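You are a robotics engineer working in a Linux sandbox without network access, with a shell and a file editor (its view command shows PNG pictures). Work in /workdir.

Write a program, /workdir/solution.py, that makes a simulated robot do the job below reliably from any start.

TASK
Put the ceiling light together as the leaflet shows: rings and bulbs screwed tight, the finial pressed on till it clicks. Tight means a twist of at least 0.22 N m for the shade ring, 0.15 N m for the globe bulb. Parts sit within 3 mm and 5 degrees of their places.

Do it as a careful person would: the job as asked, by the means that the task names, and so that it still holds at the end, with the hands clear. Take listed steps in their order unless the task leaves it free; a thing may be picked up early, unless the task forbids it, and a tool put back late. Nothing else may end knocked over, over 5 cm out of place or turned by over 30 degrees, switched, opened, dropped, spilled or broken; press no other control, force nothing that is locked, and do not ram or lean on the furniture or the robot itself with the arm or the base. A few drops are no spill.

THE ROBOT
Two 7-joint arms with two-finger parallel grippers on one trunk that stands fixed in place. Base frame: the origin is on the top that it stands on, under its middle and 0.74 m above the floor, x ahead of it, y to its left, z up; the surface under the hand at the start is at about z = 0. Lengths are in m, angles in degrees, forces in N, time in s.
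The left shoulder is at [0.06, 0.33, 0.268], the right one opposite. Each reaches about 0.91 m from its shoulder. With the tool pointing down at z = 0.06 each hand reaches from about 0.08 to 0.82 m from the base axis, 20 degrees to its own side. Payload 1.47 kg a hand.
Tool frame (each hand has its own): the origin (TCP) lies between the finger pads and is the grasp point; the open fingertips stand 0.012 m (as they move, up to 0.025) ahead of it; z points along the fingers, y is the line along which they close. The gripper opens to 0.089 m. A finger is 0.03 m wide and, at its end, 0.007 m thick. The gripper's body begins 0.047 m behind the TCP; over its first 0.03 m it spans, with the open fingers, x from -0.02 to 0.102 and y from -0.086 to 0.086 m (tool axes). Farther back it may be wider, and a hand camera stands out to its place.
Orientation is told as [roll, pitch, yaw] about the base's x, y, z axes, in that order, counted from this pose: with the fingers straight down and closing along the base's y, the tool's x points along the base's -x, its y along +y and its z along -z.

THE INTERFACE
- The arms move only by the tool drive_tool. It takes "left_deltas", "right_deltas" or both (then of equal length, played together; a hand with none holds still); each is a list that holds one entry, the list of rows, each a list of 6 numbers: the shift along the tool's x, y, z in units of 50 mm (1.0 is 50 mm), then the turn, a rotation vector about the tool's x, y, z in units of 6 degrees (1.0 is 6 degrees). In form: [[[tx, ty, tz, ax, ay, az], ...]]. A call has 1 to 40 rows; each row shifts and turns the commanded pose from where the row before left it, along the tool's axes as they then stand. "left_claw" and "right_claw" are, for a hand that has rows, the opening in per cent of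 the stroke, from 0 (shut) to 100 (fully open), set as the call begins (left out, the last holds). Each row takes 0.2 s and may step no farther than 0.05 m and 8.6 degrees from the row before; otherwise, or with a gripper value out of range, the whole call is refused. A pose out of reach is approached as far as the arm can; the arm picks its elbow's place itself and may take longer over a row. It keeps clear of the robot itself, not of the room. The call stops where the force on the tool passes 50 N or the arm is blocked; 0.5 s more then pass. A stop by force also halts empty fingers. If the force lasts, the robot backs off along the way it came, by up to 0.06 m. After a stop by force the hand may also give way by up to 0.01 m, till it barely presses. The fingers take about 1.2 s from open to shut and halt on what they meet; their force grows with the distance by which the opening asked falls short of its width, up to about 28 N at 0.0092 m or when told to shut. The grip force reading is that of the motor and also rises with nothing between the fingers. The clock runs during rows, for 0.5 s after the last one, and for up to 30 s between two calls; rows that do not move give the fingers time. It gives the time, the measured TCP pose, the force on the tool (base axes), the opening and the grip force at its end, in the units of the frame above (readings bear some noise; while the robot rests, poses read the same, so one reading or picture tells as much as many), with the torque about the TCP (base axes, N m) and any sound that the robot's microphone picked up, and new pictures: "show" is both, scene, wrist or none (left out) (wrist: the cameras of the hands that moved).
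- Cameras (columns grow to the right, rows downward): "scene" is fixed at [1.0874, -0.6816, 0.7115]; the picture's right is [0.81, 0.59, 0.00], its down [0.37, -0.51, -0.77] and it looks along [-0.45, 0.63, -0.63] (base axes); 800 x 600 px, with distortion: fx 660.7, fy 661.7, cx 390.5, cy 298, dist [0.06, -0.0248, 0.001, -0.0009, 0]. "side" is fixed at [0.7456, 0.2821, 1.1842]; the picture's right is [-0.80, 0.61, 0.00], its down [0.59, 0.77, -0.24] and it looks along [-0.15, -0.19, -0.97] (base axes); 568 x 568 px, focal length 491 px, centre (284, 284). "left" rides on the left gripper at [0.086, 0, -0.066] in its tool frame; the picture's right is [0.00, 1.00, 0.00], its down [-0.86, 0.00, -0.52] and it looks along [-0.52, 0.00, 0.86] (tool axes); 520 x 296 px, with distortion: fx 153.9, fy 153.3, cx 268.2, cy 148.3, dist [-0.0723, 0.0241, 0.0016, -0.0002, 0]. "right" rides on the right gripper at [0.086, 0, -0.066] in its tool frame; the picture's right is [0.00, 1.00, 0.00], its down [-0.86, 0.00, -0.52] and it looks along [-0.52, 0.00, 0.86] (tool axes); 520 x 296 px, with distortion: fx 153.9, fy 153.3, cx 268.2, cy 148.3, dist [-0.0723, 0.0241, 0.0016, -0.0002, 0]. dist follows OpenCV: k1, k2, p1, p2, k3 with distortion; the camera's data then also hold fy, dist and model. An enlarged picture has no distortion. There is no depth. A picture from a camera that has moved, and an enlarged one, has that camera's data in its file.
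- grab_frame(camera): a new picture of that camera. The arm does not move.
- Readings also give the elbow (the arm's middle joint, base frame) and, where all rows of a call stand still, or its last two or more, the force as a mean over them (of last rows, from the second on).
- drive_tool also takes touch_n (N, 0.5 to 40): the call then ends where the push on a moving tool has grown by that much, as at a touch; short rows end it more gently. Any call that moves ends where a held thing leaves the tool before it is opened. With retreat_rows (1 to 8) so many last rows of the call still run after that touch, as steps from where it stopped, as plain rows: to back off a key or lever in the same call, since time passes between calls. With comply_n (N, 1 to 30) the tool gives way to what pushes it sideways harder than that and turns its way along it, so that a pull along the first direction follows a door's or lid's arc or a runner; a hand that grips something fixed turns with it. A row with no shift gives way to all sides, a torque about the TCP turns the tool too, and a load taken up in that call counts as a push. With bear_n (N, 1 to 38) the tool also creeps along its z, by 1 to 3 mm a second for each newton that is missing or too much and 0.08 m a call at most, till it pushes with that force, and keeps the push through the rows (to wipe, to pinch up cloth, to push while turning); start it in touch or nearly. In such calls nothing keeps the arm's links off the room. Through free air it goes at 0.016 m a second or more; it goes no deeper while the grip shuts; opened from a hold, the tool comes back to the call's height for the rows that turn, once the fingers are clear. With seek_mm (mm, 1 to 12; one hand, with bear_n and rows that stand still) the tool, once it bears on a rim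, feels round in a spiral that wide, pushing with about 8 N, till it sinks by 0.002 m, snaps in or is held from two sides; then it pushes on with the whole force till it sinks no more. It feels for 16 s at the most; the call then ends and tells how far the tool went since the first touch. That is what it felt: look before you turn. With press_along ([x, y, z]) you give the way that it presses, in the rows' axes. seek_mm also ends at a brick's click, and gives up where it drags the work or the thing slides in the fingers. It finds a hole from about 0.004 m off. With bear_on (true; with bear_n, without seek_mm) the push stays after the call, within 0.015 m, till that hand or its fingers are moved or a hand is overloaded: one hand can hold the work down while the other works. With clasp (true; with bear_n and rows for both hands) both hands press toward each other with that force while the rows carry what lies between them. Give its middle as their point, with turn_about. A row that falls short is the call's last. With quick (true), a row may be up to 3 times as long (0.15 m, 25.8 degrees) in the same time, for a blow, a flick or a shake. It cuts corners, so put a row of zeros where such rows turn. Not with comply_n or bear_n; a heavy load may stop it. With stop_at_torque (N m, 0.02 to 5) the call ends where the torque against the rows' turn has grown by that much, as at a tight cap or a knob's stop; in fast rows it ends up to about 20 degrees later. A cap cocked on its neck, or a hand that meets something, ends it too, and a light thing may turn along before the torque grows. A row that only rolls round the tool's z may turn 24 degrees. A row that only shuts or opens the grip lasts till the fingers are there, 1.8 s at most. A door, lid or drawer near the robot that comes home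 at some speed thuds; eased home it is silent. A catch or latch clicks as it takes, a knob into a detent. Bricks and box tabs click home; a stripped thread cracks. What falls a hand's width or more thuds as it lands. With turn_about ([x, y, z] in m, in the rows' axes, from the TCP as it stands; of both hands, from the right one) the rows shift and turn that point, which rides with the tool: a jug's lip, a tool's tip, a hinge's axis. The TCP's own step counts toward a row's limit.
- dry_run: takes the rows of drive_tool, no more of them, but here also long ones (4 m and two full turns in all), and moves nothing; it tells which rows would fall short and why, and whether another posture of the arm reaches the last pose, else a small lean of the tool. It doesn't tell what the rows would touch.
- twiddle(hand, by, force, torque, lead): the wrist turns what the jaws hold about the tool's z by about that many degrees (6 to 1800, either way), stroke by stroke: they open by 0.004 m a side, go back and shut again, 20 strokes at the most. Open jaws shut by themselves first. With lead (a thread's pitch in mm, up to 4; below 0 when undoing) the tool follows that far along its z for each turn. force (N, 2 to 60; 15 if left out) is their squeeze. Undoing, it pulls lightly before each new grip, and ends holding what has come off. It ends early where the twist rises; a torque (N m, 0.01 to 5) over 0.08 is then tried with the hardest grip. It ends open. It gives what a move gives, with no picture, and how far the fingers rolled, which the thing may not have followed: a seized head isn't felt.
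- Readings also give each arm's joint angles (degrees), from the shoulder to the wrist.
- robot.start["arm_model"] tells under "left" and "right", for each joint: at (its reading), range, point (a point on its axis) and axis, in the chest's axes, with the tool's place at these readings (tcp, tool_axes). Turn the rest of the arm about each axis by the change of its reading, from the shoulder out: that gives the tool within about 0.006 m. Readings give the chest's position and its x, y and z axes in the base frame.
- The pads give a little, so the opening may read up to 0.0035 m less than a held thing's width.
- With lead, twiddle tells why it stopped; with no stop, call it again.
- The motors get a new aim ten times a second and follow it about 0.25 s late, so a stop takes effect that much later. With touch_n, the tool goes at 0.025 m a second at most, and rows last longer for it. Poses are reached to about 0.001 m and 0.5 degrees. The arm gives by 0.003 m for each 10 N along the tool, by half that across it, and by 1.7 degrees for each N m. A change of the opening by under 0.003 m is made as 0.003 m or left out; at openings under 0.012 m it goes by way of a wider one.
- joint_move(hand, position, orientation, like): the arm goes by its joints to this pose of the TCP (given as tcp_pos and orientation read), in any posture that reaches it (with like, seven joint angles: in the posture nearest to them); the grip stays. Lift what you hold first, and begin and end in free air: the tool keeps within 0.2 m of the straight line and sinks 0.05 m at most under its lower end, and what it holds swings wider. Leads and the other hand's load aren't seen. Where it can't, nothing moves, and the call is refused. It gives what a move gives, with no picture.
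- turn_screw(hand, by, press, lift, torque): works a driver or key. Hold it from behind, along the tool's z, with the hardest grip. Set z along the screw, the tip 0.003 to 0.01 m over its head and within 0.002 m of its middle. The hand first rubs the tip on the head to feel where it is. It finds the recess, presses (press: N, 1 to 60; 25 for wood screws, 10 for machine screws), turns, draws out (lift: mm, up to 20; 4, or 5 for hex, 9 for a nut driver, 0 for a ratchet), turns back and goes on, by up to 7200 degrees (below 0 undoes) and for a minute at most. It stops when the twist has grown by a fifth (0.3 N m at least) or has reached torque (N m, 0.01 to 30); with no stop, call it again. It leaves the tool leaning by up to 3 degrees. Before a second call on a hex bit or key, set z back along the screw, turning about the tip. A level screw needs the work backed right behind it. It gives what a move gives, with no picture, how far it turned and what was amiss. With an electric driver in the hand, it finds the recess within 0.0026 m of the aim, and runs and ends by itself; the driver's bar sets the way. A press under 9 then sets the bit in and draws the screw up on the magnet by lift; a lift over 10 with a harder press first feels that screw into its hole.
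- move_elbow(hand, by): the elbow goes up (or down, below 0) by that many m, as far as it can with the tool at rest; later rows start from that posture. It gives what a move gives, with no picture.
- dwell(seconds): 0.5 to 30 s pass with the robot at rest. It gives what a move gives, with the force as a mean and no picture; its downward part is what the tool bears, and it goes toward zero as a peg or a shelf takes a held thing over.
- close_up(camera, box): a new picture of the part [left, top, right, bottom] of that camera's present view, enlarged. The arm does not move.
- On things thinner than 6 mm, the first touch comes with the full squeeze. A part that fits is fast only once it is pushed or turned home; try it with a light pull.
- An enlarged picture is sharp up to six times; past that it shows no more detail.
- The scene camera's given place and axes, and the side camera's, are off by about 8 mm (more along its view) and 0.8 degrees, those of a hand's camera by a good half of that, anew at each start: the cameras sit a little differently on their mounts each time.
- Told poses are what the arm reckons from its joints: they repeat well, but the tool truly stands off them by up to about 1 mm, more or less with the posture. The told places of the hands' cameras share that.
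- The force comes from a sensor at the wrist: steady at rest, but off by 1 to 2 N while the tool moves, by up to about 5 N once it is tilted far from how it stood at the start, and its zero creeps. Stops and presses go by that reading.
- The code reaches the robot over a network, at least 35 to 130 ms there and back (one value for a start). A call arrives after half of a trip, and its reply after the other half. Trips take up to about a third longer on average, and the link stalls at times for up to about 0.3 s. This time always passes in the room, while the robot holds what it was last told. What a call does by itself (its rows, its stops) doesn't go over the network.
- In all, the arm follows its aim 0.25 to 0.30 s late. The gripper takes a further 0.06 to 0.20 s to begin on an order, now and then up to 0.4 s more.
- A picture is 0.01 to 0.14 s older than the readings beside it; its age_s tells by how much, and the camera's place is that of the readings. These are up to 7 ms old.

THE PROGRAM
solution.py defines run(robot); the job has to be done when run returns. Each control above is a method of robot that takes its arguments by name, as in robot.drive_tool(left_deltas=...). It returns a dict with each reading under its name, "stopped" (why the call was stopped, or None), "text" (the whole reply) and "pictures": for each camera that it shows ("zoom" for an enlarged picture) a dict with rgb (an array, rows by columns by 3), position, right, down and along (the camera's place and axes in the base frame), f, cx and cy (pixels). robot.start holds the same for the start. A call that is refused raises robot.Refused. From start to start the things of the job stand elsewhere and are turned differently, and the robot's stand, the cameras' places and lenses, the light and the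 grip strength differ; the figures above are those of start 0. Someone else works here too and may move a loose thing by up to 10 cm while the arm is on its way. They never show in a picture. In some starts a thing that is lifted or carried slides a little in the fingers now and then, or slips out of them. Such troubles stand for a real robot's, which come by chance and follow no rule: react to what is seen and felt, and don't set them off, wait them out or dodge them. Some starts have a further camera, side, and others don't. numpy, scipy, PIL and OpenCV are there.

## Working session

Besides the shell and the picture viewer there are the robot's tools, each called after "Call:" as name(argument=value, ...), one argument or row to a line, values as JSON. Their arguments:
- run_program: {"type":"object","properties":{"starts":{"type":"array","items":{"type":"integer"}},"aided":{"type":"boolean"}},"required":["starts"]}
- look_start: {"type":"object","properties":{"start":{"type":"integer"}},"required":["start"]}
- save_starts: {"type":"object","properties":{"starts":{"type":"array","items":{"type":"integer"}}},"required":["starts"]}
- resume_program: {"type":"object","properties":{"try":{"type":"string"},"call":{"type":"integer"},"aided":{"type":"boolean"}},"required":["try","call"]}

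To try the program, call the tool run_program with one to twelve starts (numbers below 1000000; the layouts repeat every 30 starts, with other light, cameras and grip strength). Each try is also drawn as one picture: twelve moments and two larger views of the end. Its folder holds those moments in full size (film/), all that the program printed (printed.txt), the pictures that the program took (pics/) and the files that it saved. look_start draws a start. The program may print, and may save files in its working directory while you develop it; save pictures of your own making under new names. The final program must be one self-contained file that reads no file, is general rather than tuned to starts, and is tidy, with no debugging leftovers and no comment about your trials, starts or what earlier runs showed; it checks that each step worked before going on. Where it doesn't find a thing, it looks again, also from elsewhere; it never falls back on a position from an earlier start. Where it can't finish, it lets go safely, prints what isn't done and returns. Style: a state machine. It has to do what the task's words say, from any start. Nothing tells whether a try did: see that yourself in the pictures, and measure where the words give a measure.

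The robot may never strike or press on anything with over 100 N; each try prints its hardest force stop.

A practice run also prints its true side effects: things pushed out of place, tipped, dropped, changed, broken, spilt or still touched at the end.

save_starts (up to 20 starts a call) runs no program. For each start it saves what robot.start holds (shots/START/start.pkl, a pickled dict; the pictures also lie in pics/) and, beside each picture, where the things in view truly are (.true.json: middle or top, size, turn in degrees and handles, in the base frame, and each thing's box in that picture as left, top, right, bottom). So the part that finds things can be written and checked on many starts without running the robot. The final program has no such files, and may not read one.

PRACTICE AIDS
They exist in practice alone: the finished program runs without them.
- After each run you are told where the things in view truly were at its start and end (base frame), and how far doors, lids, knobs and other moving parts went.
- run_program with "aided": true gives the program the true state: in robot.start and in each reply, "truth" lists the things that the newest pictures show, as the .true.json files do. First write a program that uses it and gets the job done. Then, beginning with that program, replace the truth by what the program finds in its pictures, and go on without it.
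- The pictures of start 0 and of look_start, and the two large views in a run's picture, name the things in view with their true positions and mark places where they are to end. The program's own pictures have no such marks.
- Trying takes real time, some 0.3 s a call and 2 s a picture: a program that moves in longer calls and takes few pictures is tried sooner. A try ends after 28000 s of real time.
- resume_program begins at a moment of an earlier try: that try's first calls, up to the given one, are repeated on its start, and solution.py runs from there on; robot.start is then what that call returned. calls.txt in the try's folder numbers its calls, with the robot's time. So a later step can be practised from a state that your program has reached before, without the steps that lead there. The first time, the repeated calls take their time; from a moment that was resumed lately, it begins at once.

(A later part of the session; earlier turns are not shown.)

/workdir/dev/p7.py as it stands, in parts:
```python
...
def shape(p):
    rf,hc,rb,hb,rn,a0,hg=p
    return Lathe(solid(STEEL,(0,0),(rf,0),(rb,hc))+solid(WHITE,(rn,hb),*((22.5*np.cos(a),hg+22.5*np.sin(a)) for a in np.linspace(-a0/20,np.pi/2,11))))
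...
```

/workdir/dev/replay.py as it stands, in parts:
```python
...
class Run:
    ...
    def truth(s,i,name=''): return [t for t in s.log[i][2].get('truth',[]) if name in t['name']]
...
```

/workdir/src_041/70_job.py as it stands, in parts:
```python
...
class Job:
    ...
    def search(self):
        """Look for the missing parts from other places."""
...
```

```bash
cd /workdir; export OMP_NUM_THREADS=1; cat > dev/slid.py <<'E'
exec(open('/workdir/dev/replay.py').read());cv2.setNumThreads(1);tiles=[]
for name,c in (('041_start164',118),('041_start168',118),('041_start172',134),('041_start166',None)):
    r=Run(name)
    if c is None:
        import re;c=int(re.search(r'PICK stem.*?#(\d+)\] carry',open(r.d+'printed.txt').read(),re.S)[1])
    for i in range(c-3,c+1):
        e=r.log[i];print(name,i,e[0],e[2].get('right_tcp_pos'),e[2].get('right_grip_width'),e[2].get('right_grasp_force'),e[2].get('right_ft_force'),[(t['centre'],t.get('tilt')) for t in r.truth(i,'tube')])
    for i in [i for i in r.files if i>=c][:3]:
        im=cv2.imread(r.files[i]);k=min(330/im.shape[1],200/im.shape[0]);im=cv2.resize(im,None,fx=k,fy=k,interpolation=cv2.INTER_AREA);o=np.zeros((200,330,3),np.uint8);o[:im.shape[0],:im.shape[1]]=im[:200,:330];tiles.append(o)
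cv2.imwrite('tmp/a.png',np.vstack([np.hstack(tiles[k:k+3]) for k in range(0,12,3)]))
E
python dev/slid.py
```

```text
041_start164 115 drive_tool [0.4255, -0.1846, 0.0865] 0.0377 0.1 [-0.2, 0.3, -0.2] [([0.425, -0.185, 0.053], 0)]
041_start164 116 drive_tool [0.4254, -0.1845, 0.0863] 0.0171 27.6 [-0.2, 0.2, -0.2] [([0.425, -0.185, 0.053], 0)]
041_start164 117 drive_tool [0.4251, -0.1844, 0.2449] 0.0165 28.3 [0.0, 0.4, -0.5] [([0.425, -0.185, 0.19], 1)]
041_start164 118 close_up None None None None [([0.425, -0.185, 0.19], 1)]
041_start168 115 drive_tool [0.4257, -0.1857, 0.0867] 0.0376 0.0 [-0.3, -0.9, -0.5] [([0.425, -0.185, 0.053], 0)]
041_start168 116 drive_tool [0.4258, -0.1857, 0.0867] 0.0172 28.5 [-0.2, -0.7, -0.3] [([0.425, -0.185, 0.053], 0)]
041_start168 117 drive_tool [0.4254, -0.1856, 0.2459] 0.0168 27.7 [-0.1, -0.6, -1.3] [([0.425, -0.185, 0.185], 1)]
041_start168 118 close_up None None None None [([0.425, -0.185, 0.185], 1)]
041_start172 131 drive_tool [0.4243, -0.2362, 0.0866] 0.0376 0.0 [-0.2, 0.3, 0.1] [([0.425, -0.235, 0.053], 0)]
041_start172 132 drive_tool [0.4251, -0.2357, 0.0865] 0.018 28.4 [-0.1, 0.4, 0.3] [([0.425, -0.235, 0.053], 0)]
041_start172 133 drive_tool [0.4244, -0.236, 0.2448] 0.018 28.2 [-0.2, 0.3, -0.2] [([0.424, -0.235, 0.187], 0)]
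041_start172 134 close_up None None None None [([0.424, -0.235, 0.187], 0)]
041_start166 113 drive_tool [0.3769, -0.235, 0.0863] 0.0372 0.0 [0.4, 0.2, 0.0] [([0.375, -0.235, 0.053], 0)]
041_start166 114 drive_tool [0.3769, -0.235, 0.0863] 0.0172 28.2 [0.6, 0.2, -0.1] [([0.375, -0.235, 0.053], 0)]
041_start166 115 drive_tool [0.3769, -0.2351, 0.2449] 0.0172 28.1 [0.5, 0.0, -0.6] [([0.375, -0.235, 0.212], 0)]
041_start166 116 close_up None None None None [([0.375, -0.235, 0.211], 0)]
```

View /workdir/tmp/a.png

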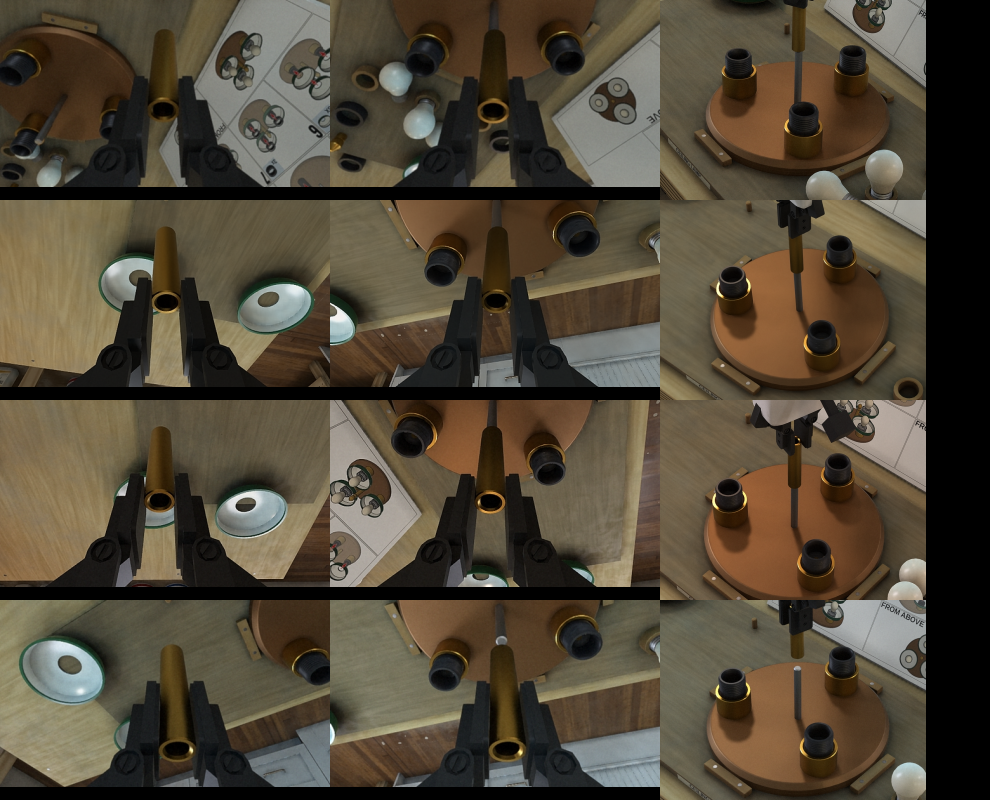

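```bash
cd /workdir; ls; wc -l src/*; grep -n "def " src/70_job.py; cat dev/slid.py
```

```text
__pycache__
dev
pics
runs
shots
solution.py
src
src_015
src_020
src_021
src_024
src_028
src_029
src_033
src_040
src_041
start0
t1.py
tmp
  118 src/10_geometry.py
  178 src/20_shapes.py
   56 src/25_kit.py
  277 src/30_vision.py
  266 src/35_world.py
  108 src/40_kinematics.py
  148 src/50_rig.py
  271 src/60_planner.py
  476 src/70_job.py
 1898 total
33:    def __init__(self, robot):
41:    def run(self):
54:    def rise(self):
62:    def travel(self, goal, low=None, rolling=False):
79:    def use(self, arm):
85:    def look_from(self, pose):
90:    def tour(self, stands, further=0):
95:    def look_over_bench(self):
98:    def look_at_lamp(self, part):
107:    def measure_load(self, views):
119:    def held(self):
123:    def post(self):
127:    def height(self):
131:    def over_post(self, height):
136:    def downward(self):
139:    def let_go(self):
144:    def lay_down(self, tool):
149:    def put_back(self):
156:    def look_below(self):
162:    def comes_off(self, post):
169:    def try_another_post(self):
179:    def survey(self):
201:    def search(self):
215:    def choose(self):
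237:    def approach(self):
252:    def aim_at_part(self, further_views):
268:    def grasp(self):
292:    def set_aside(self):
300:    def carry(self):
317:    def insert(self):
335:    def screw(self):
361:    def tighten(self, about, slack_twist):
371:    def listen_for_click(self):
375:    def release(self):
384:    def press(self):
412:    def check(self):
439:    def recover(self):
459:    def finish(self):
475:def run(robot):
exec(open('/workdir/dev/replay.py').read());cv2.setNumThreads(1);tiles=[]
for name,c in (('041_start164',118),('041_start168',118),('041_start172',134),('041_start166',None)):
    r=Run(name)
    if c is None:
        import re;c=int(re.search(r'PICK stem.*?#(\d+)\] carry',open(r.d+'printed.txt').read(),re.S)[1])
    for i in range(c-3,c+1):
        e=r.log[i];print(name,i,e[0],e[2].get('right_tcp_pos'),e[2].get('right_grip_width'),e[2].get('right_grasp_force'),e[2].get('right_ft_force'),[(t['centre'],t.get('tilt')) for t in r.truth(i,'tube')])
    for i in [i for i in r.files if i>=c][:3]:
        im=cv2.imread(r.files[i]);k=min(330/im.shape[1],200/im.shape[0]);im=cv2.resize(im,None,fx=k,fy=k,interpolation=cv2.INTER_AREA);o=np.zeros((200,330,3),np.uint8);o[:im.shape[0],:im.shape[1]]=im[:200,:330];tiles.append(o)
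cv2.imwrite('tmp/a.png',np.vstack([np.hstack(tiles[k:k+3]) for k in range(0,12,3)]))
```

```bash
cd /workdir; cat src/70_job.py
```

```text
# ---------------------------------------------------------------- the job

# Where the left hand stands to look: x and y from the lamp, its height and its yaw. The right hand mirrors them.
LAMP_STANDS = ((0.01, -0.02, 0.21, 295), (-0.01, 0.02, 0.25, 120))
SIDE_STANDS = ((-0.02, 0.22, 0.3, 100),)
SEARCH_STANDS = ((-0.1, 0.42, 0.27, 200), (0.08, 0.36, 0.27, 150), (0.08, 0.1, 0.27, 200), (-0.1, 0.12, 0.28, 160))
HALF_TURNS, SIDE_TURNS = np.array([0, 180]), np.array([90, 135, 180, 225, 270])
EASIEST_FIRST = (SHADE, BULB, SLEEVE, RING, TUBE, FINIAL)
SETBACKS_ALLOWED = 16


class State(enum.Enum):
    SURVEY = "survey"
    CHOOSE = "choose"
    SEARCH = "search"
    APPROACH = "approach"
    GRASP = "grasp"
    SET_ASIDE = "set_aside"
    CARRY = "carry"
    INSERT = "insert"
    SCREW = "screw"
    RELEASE = "release"
    PRESS = "press"
    CHECK = "check"
    RECOVER = "recover"
    FINISH = "finish"
    DONE = "done"


class Job:
    """The state machine: each state is a method that gives the next state or raises a Setback."""

    def __init__(self, robot):
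        self.rig, self.world = Rig(robot), World()
        self.arm = self.rig.arms[0]
        self.surveyed = False
        self.kind = self.pick = self.place = None
        self.load = self.left_at = self.fastened = None
        self.setbacks, self.shunned = [], []

    def run(self):
        state = State.SURVEY
        while state is not State.DONE:
            try:
                state = getattr(self, state.value)()
            except (Setback, self.rig.robot.Refused) as trouble:
                self.setbacks.append(str(trouble))
                state = State.RECOVER
            if len(self.setbacks) >= SETBACKS_ALLOWED and state is not State.DONE:
                state = State.FINISH

    # -------- moves and looks that the states share

    def rise(self):
        goal = aloft(self.arm.aim, self.load)
        for _ in range(2):
            if goal.p[2] > self.arm.aim.p[2] + 0.005:
                stopped = self.arm.follow([(self.arm.aim.toward(goal, 0.25), 0.01), (goal, 0.03)], rest=1)
                if stopped:
                    raise Setback(stopped)

    def travel(self, goal, low=None, rolling=False):
        """Go to a pose in free air, in a posture that suits the work to be done below it."""
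        if not low and norm(self.arm.pose.p - goal.p) < 0.003 and self.arm.pose.degrees_to(goal) < 2:
            return
        self.rise()
        planner = Planner(self.world, self.arm)
        *vias, joints = planner.route(goal, low, rolling, self.load)
        try:
            for via in vias:
                self.arm.fly(via)
            self.arm.fly(joints, goal)
        except self.rig.robot.Refused:
            nearer = aloft(self.arm.aim.toward(goal, 0.3), self.load)
            if planner.room(nearer, self.arm.width) > 0.015 and np.isfinite(planner.stance(nearer).cost):
                self.arm.move(nearer)
            raise

    def use(self, arm):
        """Work with this arm from now on, with the other one out of the way."""
        if arm is not self.arm:
            self.travel(self.arm.lookout)
            self.arm = arm

    def look_from(self, pose):
        self.travel(pose)
        self.arm.hold(opening=FULL_OPENING)
        return self.rig.look_down(self.arm)

    def tour(self, stands, further=0):
        poses = [Pose(self.world.frame.at_height(0).p + [x, y * self.arm.sign, z],
                      tool_axes((yaw + further) * self.arm.sign)) for x, y, z, yaw in stands]
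        return [self.look_from(pose) for pose in poses if self.arm.model.solve(pose) is not None]

    def look_over_bench(self):
        return [self.rig.look_at(self.world.frame.p + [-0.02, y, 0], 0.21) for y in (0, -0.37, 0.37)]

    def look_at_lamp(self, part):
        """Views of a part at the lamp, all made to agree with the hand's camera about the lamp's place."""
        middle = self.world.frame.p + 0.05 * UP
        views = [self.rig.look_at(part.middle, part.shape.reach + 0.015, self.arm),
                 self.rig.look_at(middle, 0.14), self.rig.look_at(middle, 0.14, self.arm)]
        if not self.world.register(views, [part]):
            raise Setback("the lamp doesn't show where it stood")
        return views[:2]

    def measure_load(self, views):
        """Measure how the part sits in the fingers. Tells whether it showed well enough for that."""
        if not self.arm.holds(self.kind):
            raise Setback(f"the {self.kind.name} is not in the fingers")
        views[0].slack = 1e-5
        part, fit = max((refine(self.held, views, self.world.bodies(), reaches, shift=0.003, swing=0.1)
                         for reaches in ((3, 2, 1, 0.7), (12, 8, 5, 3, 2, 1, 0.7))), key=lambda found: found[1].support)
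        if fit.support > 0.3:
            self.load = part.within(self.arm.pose.inverse())
        return fit.support > 0.3

    @property
    def held(self):
        return self.load.within(self.arm.pose)

    @property
    def post(self):
        return self.place.post.within(self.world.frame)

    @property
    def height(self):
        """The height of the held part's foot over its post's foot."""
        return self.held.pose.p[2] - self.post.pose.p[2]

    def over_post(self, height):
        """The tool's pose that holds the part upright on its post's axis, with its foot at this height."""
        axes = aligning(self.arm.aim.R @ self.load.pose.axis, UP) @ self.arm.aim.R
        return Pose(self.post.point(height) - axes @ self.load.pose.p, axes)

    def downward(self):
        return (self.arm.aim.R.T @ -UP).tolist()

    def let_go(self):
        self.load = None
        self.arm.hold(opening=self.arm.width + 0.012)
        self.rise()

    def lay_down(self, tool):
        self.travel(aloft(tool, self.load), tool)
        self.arm.follow([(tool.shifted(0.006 * UP), 0.005), (tool.shifted(-0.001 * UP), 0.001)], touch_n=3)
        self.let_go()

    def put_back(self):
        """Set the held part down where it was taken, or leave it on its post if it is on one."""
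        if self.world.post_under(self.held):
            self.let_go()
        else:
            self.lay_down(self.pick.tool)

    def look_below(self):
        """Raise the hand a little, as far as the arm reaches, and look around it for the part that it was after."""
        self.arm.follow([(self.arm.aim.shifted(0.04 * UP), 0.03)], rest=1, opening=FULL_OPENING)
        below = self.arm.pose.at_height(0.02).p
        self.world.discover(self.kind, [self.rig.look_at(below, 0.2, arm) for arm in (self.arm, None)])

    def comes_off(self, post):
        """Try with a light pull whether the held part comes off this post. If not, the thread has caught it."""
        caught = self.arm.follow([(self.arm.aim.shifted(0.012 * UP), 0.002)], touch_n=8)
        if caught:
            self.world.misfits.discard(post)
        return not caught

    def try_another_post(self):
        """The thread hasn't caught the part: take it on to another post, or leave that to a better grasp."""
        self.world.note_misfit(self.kind, self.place.post)
        self.setbacks.append(f"the thread didn't catch the {self.kind.name}")
        posts = self.world.posts_for(self.held)
        onward = can_screw(self.load) and Planner(self.world, self.arm).best_place(self.load, posts)
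        return State.CARRY if onward and self.comes_off(self.place.post) else State.RELEASE

    # -------- the states

    def survey(self):
        """Find the lamp, calibrate the cameras on it, and find the leaflet and the parts."""
        further, views, near = -20 * len(self.setbacks), [], []
        for self.arm in self.rig.arms:
            views.append(self.look_from(self.arm.lookout.shifted([0, -0.02 * self.arm.sign * len(self.setbacks), 0])))
        overview = self.rig.overview()
        inward = [self.rig.look_at([*SHARED_AREA.mean(0), 0], 0.25, arm) for arm in self.rig.arms]
        if not self.world.spot_lamp([overview] + inward):
            raise Setback("the canopy doesn't show")
        bench = self.look_over_bench()
        for arm in self.rig.arms:
            self.use(arm)
            near += self.tour(LAMP_STANDS, further)
            views += self.tour(SIDE_STANDS)
        if not self.world.calibrate(near, bench[0]):
            raise Setback("the canopy can't be measured")
        self.world.find_leaflet([overview] + inward + near)
        for kind in EASIEST_FIRST:
            self.world.discover(kind, views + near + bench)
        self.surveyed = True
        return State.SEARCH if any(map(self.world.missing, LEAFLET_ORDER)) else State.CHOOSE

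    def search(self):
        """Look for the missing parts from other places."""
        for arm in sorted(self.rig.arms, key=lambda arm: arm is not self.arm):
            if any(map(self.world.missing, LEAFLET_ORDER)):
                self.use(arm)
                views = self.tour(SEARCH_STANDS[::-1], 25 * (len(self.setbacks) % 4)) + [self.look_from(arm.lookout)]
                views += self.look_over_bench()
                for kind in EASIEST_FIRST:
                    self.world.discover(kind, views)
        if self.kind and not self.world.loose_parts(self.kind):
            self.world.phantoms.clear()
            raise Setback(f"no {self.kind.name} is to be seen")
        return State.CHOOSE

    def choose(self):
        """Choose the next part in the leaflet's order, the hand and the grasp."""
        self.kind = next(filter(self.world.open_posts, LEAFLET_ORDER), None)
        if not self.kind:
            return State.FINISH
        parts = self.world.loose_parts(self.kind)
        if not parts:
            return State.SEARCH
        parts = [part for part in parts if self.world.headroom(part.skin(0.005)) > 0.012] or parts
        for ignored in ([], self.world.loose):
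            planners = [(part, Planner(self.world, arm, ignored + [part]))
                        for part in parts for arm in self.rig.arms_for(part.middle)]
            offers = [pick for part, planner in planners for pick in planner.offers(part, self.shunned)]
            self.pick = (first_of_best_plan(offers, parts, self.world.open_posts(self.kind))
                         or cheapest(pick for part, planner in planners for pick in planner.picks(part, self.shunned)))
            if self.pick:
                self.shunned.append(self.pick.tool)
                return State.APPROACH
        self.setbacks.append(f"no {self.kind.name} lies so that it can be taken")
        self.world.disbelieve(parts)
        return State.CHOOSE

    def approach(self):
        """Bring the hand just over the part, and see on the way whether the part is still there."""
        part, tool = self.pick.part, self.pick.tool
        self.use(self.pick.arm)
        self.travel(aloft(tool), tool, self.world.post_under(part) and can_screw(as_held(part, tool)))
        self.arm.hold(opening=self.pick.opening)
        around = [self.rig.look_at(part.middle, 0.15, arm) for arm in (self.arm, None)]
        self.world.review([other for other in self.world.loose
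                           if other is not part and norm(other.middle - part.middle) < 0.15], around)
        self.aim_at_part(around[1:])
        tips = self.pick.tool.outward(hand_points(self.pick.opening))[:, 2].min()
        self.arm.move(self.pick.tool.shifted((self.pick.part.skin(0.005)[:, 2].max() + 0.02 - tips) * UP))
        self.aim_at_part([self.rig.look_at(part.middle, 0.1)])
        return State.GRASP

    def aim_at_part(self, further_views):
        """Measure the chosen part closely and adapt the grasp to it."""
        before = self.pick.part
        close = self.rig.look_at(before.middle, self.kind.reach + 0.02, self.arm)
        close.slack = 1e-5
        part = self.world.follow(before, [close] + further_views)
        if part and norm(part.middle - before.middle) < 0.008:
            planner = Planner(self.world, self.arm, [part])
            meant = self.pick.tool.shifted(part.middle - before.middle)
            tool = min((tool for _, tool, _ in planner.grasps(part)), default=None,
                       key=lambda tool: tool.degrees_to(meant) + norm(tool.p - meant.p) / 0.01)
            if tool and tool.degrees_to(meant) < 12:
                self.pick = self.pick._replace(part=part, tool=tool)
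                return
        raise Setback(f"the {self.kind.name} doesn't lie as it did")

    def grasp(self):
        """Go down around the part, shut the fingers and lift it."""
        part, tool = self.pick.part, self.pick.tool
        self.arm.follow([(tool.at_height(self.arm.aim.p[2]), 0.004), (tool, 0.004)], touch_n=4)
        if self.arm.pose.p[2] > tool.p[2] + 0.003:
            raise Setback("the fingers met something on their way down")
        self.arm.hold(opening=0)
        self.world.loose.remove(part)
        if not self.arm.holds(self.pick):
            self.arm.hold(opening=self.pick.opening)
            raise Setback(f"the fingers didn't close on the {self.kind.name}")
        self.load, self.fastened = as_held(part, self.arm.pose), None
        post = self.world.post_under(part)
        if not post:
            self.world.misfits.clear()
        elif post is self.pick.post and can_screw(self.load):
            self.place = Place(0, post, tool)
            self.look_at_lamp(part)
            return State.SCREW
        elif not self.comes_off(post):
            raise Setback(f"the {self.kind.name} doesn't come off its post")
        self.rise()
        return State.CARRY if self.pick.post else State.SET_ASIDE

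    def set_aside(self):
        """Lay a part that can't be fitted from this grasp where it is easy to take."""
        spot = Planner(self.world, self.arm).clear_spot(self.pick.part, self.pick.tool)
        self.setbacks.append(f"the {self.kind.name} couldn't be fitted as it was held")
        self.lay_down((spot or self.pick).tool)
        self.look_below()
        return State.CHOOSE

    def carry(self):
        """Bring the part over its post and line it up by what the cameras show of both."""
        self.rise()
        self.measure_load([self.rig.look_at(self.held.middle, self.kind.reach + 0.015, self.arm)])
        planner, posts = Planner(self.world, self.arm), self.world.posts_for(self.held)
        self.place = (planner.best_place(self.load, [post for post in posts if post is self.pick.post])
                      or planner.best_place(self.load, posts))
        if not self.place:
            return State.SET_ASIDE
        self.travel(aloft(self.place.tool, self.load), self.place.tool, can_screw(self.load))
        mouth = self.post.shape.height
        self.arm.move(self.over_post(mouth + 0.02))
        if not self.measure_load(self.look_at_lamp(self.held)):
            raise Setback(f"the {self.kind.name} doesn't show in the fingers")
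        self.arm.move(self.over_post(mouth + 0.005), step=0.006)
        return State.INSERT

    def insert(self):
        """Lower the part onto its post, feeling for the way in if it catches."""
        self.rig.sounds.clear()
        kind, rest = self.kind, self.kind.home + self.kind.thread
        stages = [(self.post.shape.height - 0.005, 0.002), (rest + 0.004, 0.005), (kind.home - 0.003, 0.0015)]
        for feel in (4, 6, None):
            self.arm.follow([(self.arm.aim.shifted((height - self.height) * UP), step)
                             for height, step in stages if height < self.height] or [(self.arm.aim, 1)], touch_n=4)
            if feel and self.height > rest + 0.003 and self.arm.holds(kind):
                self.arm.hold(2, bear_n=7, seek_mm=feel, press_along=self.downward())
            if not self.arm.holds(kind):
                raise Setback(f"the {kind.name} left the fingers")
            if kind.pitch and self.height < rest - kind.thread / 2:
                return self.try_another_post()
            if self.height < rest + 0.003:
                return State.SCREW if can_screw(self.load) else State.RELEASE
        raise Setback(f"the {kind.name} doesn't go onto its post")

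    def screw(self):
        """Turn the part stroke by stroke till it resists, then tighten it. If it binds early, turn it back."""
        arm, kind, height = self.arm, self.kind, self.height
        about = Pose(self.load.point(kind.waist), aligning(UP, -self.load.pose.axis))
        to_turn, slack_twist = 360 * (kind.thread / kind.pitch + 1.5), arm.reading("ft_torque")[2]
        while to_turn > 0:
            stroke, before = arm.model.roll_left(arm.joints), arm.pose.p[2]
            resists = stroke and arm.twist(stroke, about, step=16, bear_n=4, stop_at_torque=0.42 * kind.twist)
            height, to_turn = max(height + arm.pose.p[2] - before, kind.home), to_turn - max(stroke, 60)
            twist = resists and self.tighten(about, slack_twist)
            if twist:
                if height < kind.home + 0.6 * kind.thread:
                    self.fastened = f"tightened to {twist:.2f} N m"
                    return State.RELEASE
                arm.twist(-arm.model.roll_left(arm.joints, -1), about, bear_n=2)
            arm.hold(opening=kind.width + 0.01)
            arm.move(Pose(self.post.point(height + kind.waist + TOP_GRIP), aligning(arm.aim.axis, -UP) @ arm.aim.R))
            arm.twist(-arm.model.roll_left(arm.joints, -1), rest=1)
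            slack_twist = arm.reading("ft_torque")[2]
            arm.hold(opening=0)
            about = Pose()
            self.load = Body(kind, Pose(self.post.point(height))).within(arm.pose.inverse())
            if not arm.holds(kind):
                raise Setback(f"the fingers lost the {kind.name}")
        return self.try_another_post()

    def tighten(self, about, slack_twist):
        """Turn on degree by degree till the twist, which chatters, averages what the part needs. Gives that mean."""
        felt = collections.deque(np.zeros(5), maxlen=5)
        for _ in range(45):
            self.arm.twist(1.0, about, rest=1)
            felt.append(self.arm.reading("ft_torque")[2] - slack_twist)
            if np.mean(felt) >= self.kind.twist:
                return np.mean(felt)
        return None

    def listen_for_click(self):
        self.fastened = "clicked home" if self.rig.heard("snap", "click") else None
        return self.fastened

    def release(self):
        """Open the fingers and take the hand off the part."""
        height = np.clip(self.height, self.kind.home, self.kind.home + self.kind.thread * (not self.fastened))
        self.left_at = Body(self.kind, Pose(self.post.point(height)))
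        self.let_go()
        if self.kind is FINIAL:
            self.listen_for_click()
        return State.CHECK

    def press(self):
        """Press the finial home with the shut fingertips, ever harder, till it clicks."""
        arm, tips = self.arm, finger_reach(0) * UP
        top = self.kind.home + self.kind.height + tips[2]
        outward = heading(bearing_of(self.post.pose.p - arm.model.points[1]))
        yaws = bearing_of(outward) + HALF_TURNS
        self.travel(Planner(self.world, arm).stand_over([self.post.point(top + 0.03)], yaws))
        self.look_at_lamp(self.kind.at_home(self.post))
        arm.hold(opening=0)
        arm.move(Pose(self.post.point(top + 0.012), arm.aim.R))
        arm.follow([(arm.aim.shifted(-0.016 * UP), 0.002)], touch_n=4)
        touch, pushed = arm.pose.outward(tips), np.zeros(3)
        for count in range(22):
            force, stray = arm.reading("ft_force"), arm.pose.outward(tips) - touch
            if self.listen_for_click() or norm(stray) > 0.006:
                break
            # The arm gives outward as the push grows, and a finial that sticks is rocked a little.
            step = (0.00015 * force - 0.7 * stray) * [1, 1, 0] - (force[2] < 39) * 0.0025 * (UP + 0.25 * outward)
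            step += (force[2] > 30) * 0.002 * heading(90 * count)
            pushed += step
            if arm.push(step):
                break
        arm.push(0.004 * UP - pushed, rows=4)
        self.listen_for_click()
        self.rise()
        arm.hold(opening=FULL_OPENING)
        return State.CHECK

    def check(self):
        """See whether the part sits in its place; in doubt, look from another side too."""
        kind, post = self.kind, self.place.post
        for last in (False, True):
            views = self.look_at_lamp(self.left_at)
            part, fit = self.world.measure(self.left_at, views)
            x, y, z = part.middle - kind.at_home(self.post).middle
            # A click or a twist has told more than a picture can.
            doubt = 0.005 if self.fastened else 0.003
            in_place = fit.support > 0.3 and max(np.hypot(x, y), abs(z)) < doubt and part.tilt < 5
            if in_place and (self.fastened or not (kind.pitch or kind is FINIAL)):
                print(f"Fitted: {kind.name}, {self.fastened or 'seated'}.")
                self.world.note_fitted(kind, post)
                self.setbacks, self.shunned = [], []
                return State.CHOOSE
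            if last or fit.support > 0.5 and not self.fastened and self.world.post_under(part):
                break
            yaws = bearing_of(-self.arm.pose.R[:, 0]) + SIDE_TURNS
            stands = np.linspace(self.post.pose.p, self.world.frame.p + 0.02 * UP, 4)[:3] + 0.19 * UP
            self.travel(Planner(self.world, self.arm).stand_over(stands, yaws))
        self.setbacks.append(f"the {kind.name} isn't home yet")
        if kind is FINIAL and self.world.post_under(part):
            return State.PRESS
        if fit.support > 0.3:
            self.world.loose.append(part)
        return State.CHOOSE

    def recover(self):
        """After a setback, try again with the part in the hand, or free the hand and see how things lie."""
        self.rig.call("dwell", seconds=1.5)
        self.arm.aim = self.arm.pose
        if not self.surveyed:
            return State.SURVEY
        if self.load and self.arm.width > 0.0015:
            on_post = self.world.post_under(self.held)
            if len(self.setbacks) % 3 and self.arm.holds(self.kind) and not on_post:
                return State.CARRY
            self.put_back()
        self.load = None
        self.rise()
        if self.kind and self.world.missing(self.kind):
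            self.look_below()
        for leaflet in self.world.leaflet:
            views = [self.rig.look_at(leaflet.middle, 0.27, arm) for arm in (self.arm, None)]
            self.world.measure_leaflet([leaflet], views)
        return State.CHOOSE

    def finish(self):
        """Let go of anything held, take the hands away and tell how the job stands."""
        for step in (lambda: self.load and self.put_back(), lambda: self.travel(self.arm.lookout)):
            try:
                step()
            except (Setback, self.rig.robot.Refused) as trouble:
                self.setbacks.append(str(trouble))
        left = [f"{len(self.world.open_posts(kind))} x {kind.name}" for kind in LEAFLET_ORDER
                if self.world.open_posts(kind)]
        if left:
            print(f"Not fitted: {', '.join(left)}. Last trouble: {self.setbacks[-1]}.")
        else:
            print("The light is put together.")
        return State.DONE


def run(robot):
    Job(robot).run()
```

```bash
cd /workdir; cat dev/replay.py; cat dev/lib.py | head -60; cat dev/build.sh; cat dev/ed.py; grep -n "def refine" -A48 src/30_vision.py
```

```text
"""Replay helpers: views of a recorded run."""
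exec(open('/workdir/dev/lib.py').read())
class Run:
    class Refused(Exception): pass
    def __init__(s,name):
        s.d=f'/workdir/runs/{name}/';s.log=pickle.load(open(s.d+'log.pkl','rb'))
        s.files=dict(zip([i for i,e in enumerate(s.log) if e[0]=='close_up'],sorted(glob.glob(s.d+'pics/*zoom.png'),key=lambda f:int(os.path.basename(f).split('_')[0]))))
        s.start=dict(s.log[0][2],pictures={n:loadpic(s.d+f'pics/000_{n}.png') for n in ('left','right','scene')})
        s.rig=Rig(s)
    def at(s,i):
        s.rig.readings=[e[2] for e in s.log[:i+1] if isinstance(e[2],dict) and 'left_tcp_pos' in e[2]][-1];return s.rig.readings
    def view(s,i):
        s.at(i);p=dict(s.log[i][2]['pictures']['zoom'],rgb=np.ascontiguousarray(cv2.imread(s.files[i])[:,:,::-1]))
        return View(s.rig.cameras[s.log[i][1]['camera']],p,[b for a in s.rig.arms for b in a.bodies()])
    def truth(s,i,name=''): return [t for t in s.log[i][2].get('truth',[]) if name in t['name']]
    def world(s):
        "a calibrated world without parts"
        w=World();ids=[i for i in s.files if i<40];V=[s.view(i) for i in ids[2:5]];w.spot_lamp(V)
        near=[s.view(ids[i]) for i in (8,9,11,12)];w.calibrate(near,s.view(ids[5]));w.find_leaflet(V+near);return w
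import json,glob,pickle,os,sys,time
for f in sorted(glob.glob('/workdir/src/*.py')): exec(compile(open(f).read(),f,'exec'))
sys.path.insert(0,'/workdir/dev')
from mont import mont
np.set_printoptions(precision=2,suppress=True,linewidth=200)
def loadpic(f):
    p=json.load(open(f[:-4]+'.json')); p['rgb']=np.ascontiguousarray(cv2.imread(f)[:,:,::-1]); return p
def overlay(view,bodies,others=(),k=1,found=False,blinds=False):
    im=cv2.resize(np.ascontiguousarray(np.clip(view.raw*view.camera.gain,0,255).astype(np.uint8)[:,:,::-1]),None,fx=k,fy=k,interpolation=cv2.INTER_CUBIC)
    if blinds:
        m=view.expected(view.grid(3),[])[1]==ROBOT
        im[::3*k,::3*k][m]=(255,0,255)
    for i,b in enumerate(bodies):
        if not view.may_show(b): continue
        e=Edges(view,b,list(bodies[:i])+list(bodies[i+1:])+list(others),0.001)
        px=view.project(b.pose.outward(e.local))
        m=e.misses(b.pose)
        for p,q,s,mm in zip(px,e.found,e.strength,m):
            c=(0,255,0) if s>0.28 and abs(mm)<1.3 else (0,0,255)
            x,y=((q if found else p)+0.5)*k
            if 0<=x<im.shape[1] and 0<=y<im.shape[0]: im[int(y):int(y)+1+(k>1),int(x):int(x)+1+(k>1)]=c
    return im
def survey(s):
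    d=f'/workdir/runs/014_start{s}/'
    log=pickle.load(open(d+'log.pkl','rb'))
    cams={n:Camera(n,loadpic(d+f'pics/000_{n}.png')) for n in ('left','right','scene')}
    vs=[]
    for e,f in zip(log,sorted(glob.glob(d+'pics/*zoom.png'))):
        st=e['state'];bl=[]
        for h in ('left','right'):
            o=st[h+'_orientation'];T=Pose(st[h+'_tcp_pos'],tool_axes(o[2],o[1],o[0]))
            bl+=[b.within(T) for b in hand_boxes(st[h+'_grip_width'])]
        v=View(cams[e['cam']],loadpic(f),bl);v.tag=e['tag'];vs.append(v)
    return cams,vs
def crop(v,b,others=(),px=200,r=None,mat=None):
    c=v.project(b.middle);r=(r or b.shape.reach*1.5)*v.scale_at(b.middle);k=px/2/r
    M=np.array([[k,0,px/2-k*c[0]],[0,k,px/2-k*c[1]]])
    src=np.clip(v.raw*v.camera.gain*1.2,0,255).astype(np.uint8)[:,:,::-1]
    if mat is not None:
        L=Clues(v,[]).likeness; src=(np.stack([L[m] for m in mat],-1)*255).astype(np.uint8)
    im=cv2.warpAffine(np.ascontiguousarray(src),M,(px,px),flags=cv2.INTER_CUBIC)
    if mat is None:
        e=Edges(v,b,list(others),0.001);P_=v.project(b.pose.outward(e.local))
        for p,s_,m in zip(P_@M[:,:2].T+M[:,2],e.strength,e.misses(b.pose)): cv2.circle(im,tuple(int(round(a)) for a in p),1,(0,255,0) if s_>.28 and abs(m)<1.3 else (0,0,255),-1)
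    return im
def strip(views,b,others=(),n=5,mat=None,px=200):
    vs=[v for v in views if v.holds(v.project(b.middle)) and v.pose.inward(b.middle)[2]>0][:n]
    pad=[np.zeros((px,px,3),np.uint8)]*(n-len(vs))
    return [crop(v,b,others,px) for v in vs]+pad+([crop(v,b,px=px,mat=mat) for v in vs]+pad if mat else [])
cd /workdir; cat src/*.py > solution.py; [ "$1" = final ] || cat dev/trace.py $1 >> solution.py; python3 -m py_compile solution.py; wc -l solution.py
def sub(f,a,b):
    import glob
    f=glob.glob(f'/workdir/src/{f}*')[0] if f.isdigit() else '/workdir/'+f
    s=open(f).read()
    if isinstance(a,tuple):
        assert s.count(a[0])==1,(f,a[0],s.count(a[0]))
        i=s.index(a[0]);j=s.index(a[1],i+len(a[0])) if a[1] else len(s);s=s[:i]+b+s[j:]
    else:
        assert s.count(a)==1,(f,a,s.count(a));s=s.replace(a,b)
    open(f,'w').write(s)
195:def refine(body, views, others, reaches=(8, 4, 2, 1), shift=0.006, swing=0.25):
196-    """The body moved to where the views show it, and that fit."""
197-    fit = fit_edges(lambda x: [body.nudged(x[:3], x[3:])], [*np.broadcast_to(shift, 3), *np.broadcast_to(swing, 3)],
198-                    [view for view in views if view.may_show(body)], others, reaches)
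199-    return fit.bodies[0], fit
200-
201-
202-class Clues:
203-    """Where a view shows each material, leaving out what the known bodies account for."""
204-
205-    STRIDE = 3
206-
207-    def __init__(self, view, known):
208-        self.view = view
209-        tone = tone_of(cv2.GaussianBlur(view.raw, (3, 3), 0.7) * view.camera.gain)
210-        odds = np.stack([(1 + (((tone - middle) / spread) ** 2).sum(-1) / 9) ** -6 / spread.prod()
211-                         for middle, spread in zip(TONES[:ROBOT], TONE_SPREADS)])
212-        self.likeness = odds / odds.sum(0)
213-        self.account_for(known)
214-
215-    def account_for(self, known):
216-        view = self.view
217-        self.depth, material, _ = view.expected(view.grid(self.STRIDE), [b for b in known if view.may_show(b)])
218-        self.known = PLAIN[material]
219-
220-    def lookup(self, points, materials):
221-        """Whether each point can be judged in this view, and how much it looks like its material."""
222-        pixels = self.view.project(points)
223-        x, y = np.moveaxis(np.clip(pixels + 0.5, 0, self.view.size - 1).astype(int), -1, 0)
224-        cell = y // self.STRIDE, x // self.STRIDE
225-        in_front = self.depth[cell] > np.linalg.norm(points - self.view.pose.p, axis=-1) - 0.012
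226-        telling = self.view.holds(pixels) & in_front & (self.known[cell] != materials) & (self.known[cell] != ROBOT)
227-        return telling, self.likeness[materials, y, x]
228-
229-
230-def evidence(body, shifts, clues, samples=24, halo=0.7):
231-    """For each shift of the body, how much the views speak for it: its colours on it, and not around it."""
232-    points, normals, materials = body.shape.skin(body.shape.reach / 10)
233-    points, normals = body.pose.outward(points), normals @ body.pose.R.T
234-    chosen = np.flatnonzero(normals[:, 2] > -0.3)
235-    chosen = chosen[(np.arange(1, samples + 1) * 0.618 % 1 * len(chosen)).astype(int)]
236-    around = body.middle + cylindrical(1.4 * body.shape.reach, circle(1, 1), 0.0)
237-    total = np.zeros(len(shifts))
238-    for clue in clues:
239-        middles = body.middle + shifts
240-        seen = np.flatnonzero(clue.view.holds(clue.view.project(middles), -clue.view.f * body.shape.reach / 0.3))
241-        facing = np.maximum(unit(clue.view.pose.p - middles[seen]) @ normals[chosen].T, 0)
242-        telling, likeness = clue.lookup(shifts[seen, None] + points[chosen], materials[chosen])
243-        spill = np.multiply(*clue.lookup(shifts[seen, None] + around, np.bincount(materials[chosen]).argmax()))
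```

```bash
cd /workdir; ls runs | tail -15; grep -n "" runs/041_start164/printed.txt | sed -n '30,75p' | cut -c1-220
```

```text
040_start159
040_start160
040_start161
041_start162
041_start163
041_start164
041_start165
041_start166
041_start167
041_start168
041_start169
041_start170
041_start171
041_start172
041_start191
30: [95s #51] release
31: [99s #53] check
32:   register 0.80 yaw 0.1 at [549.9  30.5  68.3] err [-0.1  0.5  0.3] tilt 0.0/0
33:Fitted: socket sleeve, seated.
34:   checked at [597.1 -50.2  49.1] err [0.1 0.8 0.1] tilt 0.0/0 off [ 0.   0.6 -0.2] sup 0.69 fastened False fitted 1
35: [99s #56] choose
36:== PICK socket sleeve right [ 719.  -212.7   29. ] tilt 0 cost 4.1 lean 0>0 yaw -105 open 0.069
37: [99s #56] approach
38:   follow at [ 718.1 -213.2   29. ] err [ 0.1 -0.2 -0. ] tilt 0.0/0 sup 0.81
39:   follow at [ 718.3 -213.5   29. ] err [ 0.3 -0.5 -0. ] tilt 0.0/0 sup 0.81
40: [121s #64] grasp
41: [129s #67] carry
42:   load [ 0.7 -0.3 10.5] slant 0.7 w 0.0496 at [ 717.6 -213.4  188.2] err [0.6 0.6 1.2] tilt 0.5/0 sup 0.86
43:   register 0.86 yaw 0.1 at [550.5  30.8  68.5] err [0.5 0.8 0.5] tilt 0.0/0
44:   load [ 0.5 -0.  10.8] slant 0.7 w 0.0496 at [456.1  29.9 129.2] err [0.1 0.9 1.2] tilt 0.5/1 sup 0.88
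45: [137s #75] insert
46:     #75 {'touch_n': 4} z 0.066 F [-0.3, -0.3, 0.6] Tz 0.01 w 0.0496 ['stopped in row 21 (right hand): the force on the tool changed by as much as was asked; the commanded pose now ']
47:   inserted 0.7 lean 1>29 yaw -106 post [-94.   0.]
48: [142s #76] release
49: [145s #78] check
50:   register 0.79 yaw 0.1 at [550.6  30.7  68.4] err [0.6 0.7 0.4] tilt 0.0/0
51:Fitted: socket sleeve, seated.
52:   checked at [456.7  29.7  48.5] err [ 0.7 -0.3 -0.5] tilt 0.0/0 off [ 0.1 -0.9 -0.9] sup 0.61 fastened False fitted 2
53: [145s #81] choose
54:== PICK socket sleeve left [ 506.3 -185.5   29. ] tilt 0 cost 5.2 lean 0>0 yaw -135 open 0.069
55: [145s #81] approach
56:   follow at [ 505.9 -184.3   29. ] err [-0.1  0.7 -0. ] tilt 0.0/0 sup 0.81
57:   follow at [ 505.5 -184.7   29. ] err [-0.5  0.3 -0. ] tilt 0.0/0 sup 0.77
58: [162s #90] grasp
59: [170s #93] carry
60:   load [ 1.4 -0.2 10.8] slant 0.1 w 0.0484 at [ 505.4 -183.3  187.8] err [0.4 0.7 0.8] tilt 0.4/0 sup 0.82
61:   register 0.81 yaw 0.1 at [550.2  30.2  68.3] err [0.2 0.2 0.3] tilt 0.0/0
62:   load [ 1.5  0.3 11.2] slant 0.3 w 0.0484 at [598.1 112.6 129.5] err [0.1 0.6 0.5] tilt 0.1/0 sup 0.81
63: [177s #100] insert
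64:     #100 {'touch_n': 4} z 0.066 F [-0.3, 0.3, 0.8] Tz -0.01 w 0.0484 ['stopped in row 22 (left hand): the force on the tool changed by as much as was asked; the commanded pose now l']
65:   inserted 0.5 lean 0>180 yaw -90 post [47.  81.4]
66: [182s #101] release
67: [186s #103] check
68:   register 0.81 yaw 0.2 at [550.2  30.6  68.2] err [0.2 0.6 0.2] tilt 0.0/0
69:Fitted: socket sleeve, seated.
70:   checked at [596.7 111.9  48.6] err [-0.3  0.9 -0.4] tilt 0.0/0 off [-0.3 -0.3 -0.6] sup 0.65 fastened False fitted 3
71: [186s #106] choose
72:== PICK stem tube right [ 424.4 -186.2   53. ] tilt 0 cost 3.8 lean 0>0 yaw 105 open 0.038
73: [186s #106] approach
74:   follow at [ 425.6 -184.6   53. ] err [0.6 0.4 0. ] tilt 0.0/0 sup 0.93
75:   follow at [ 425.5 -184.3   53. ] err [0.5 0.7 0. ] tilt 0.0/0 sup 0.89
```

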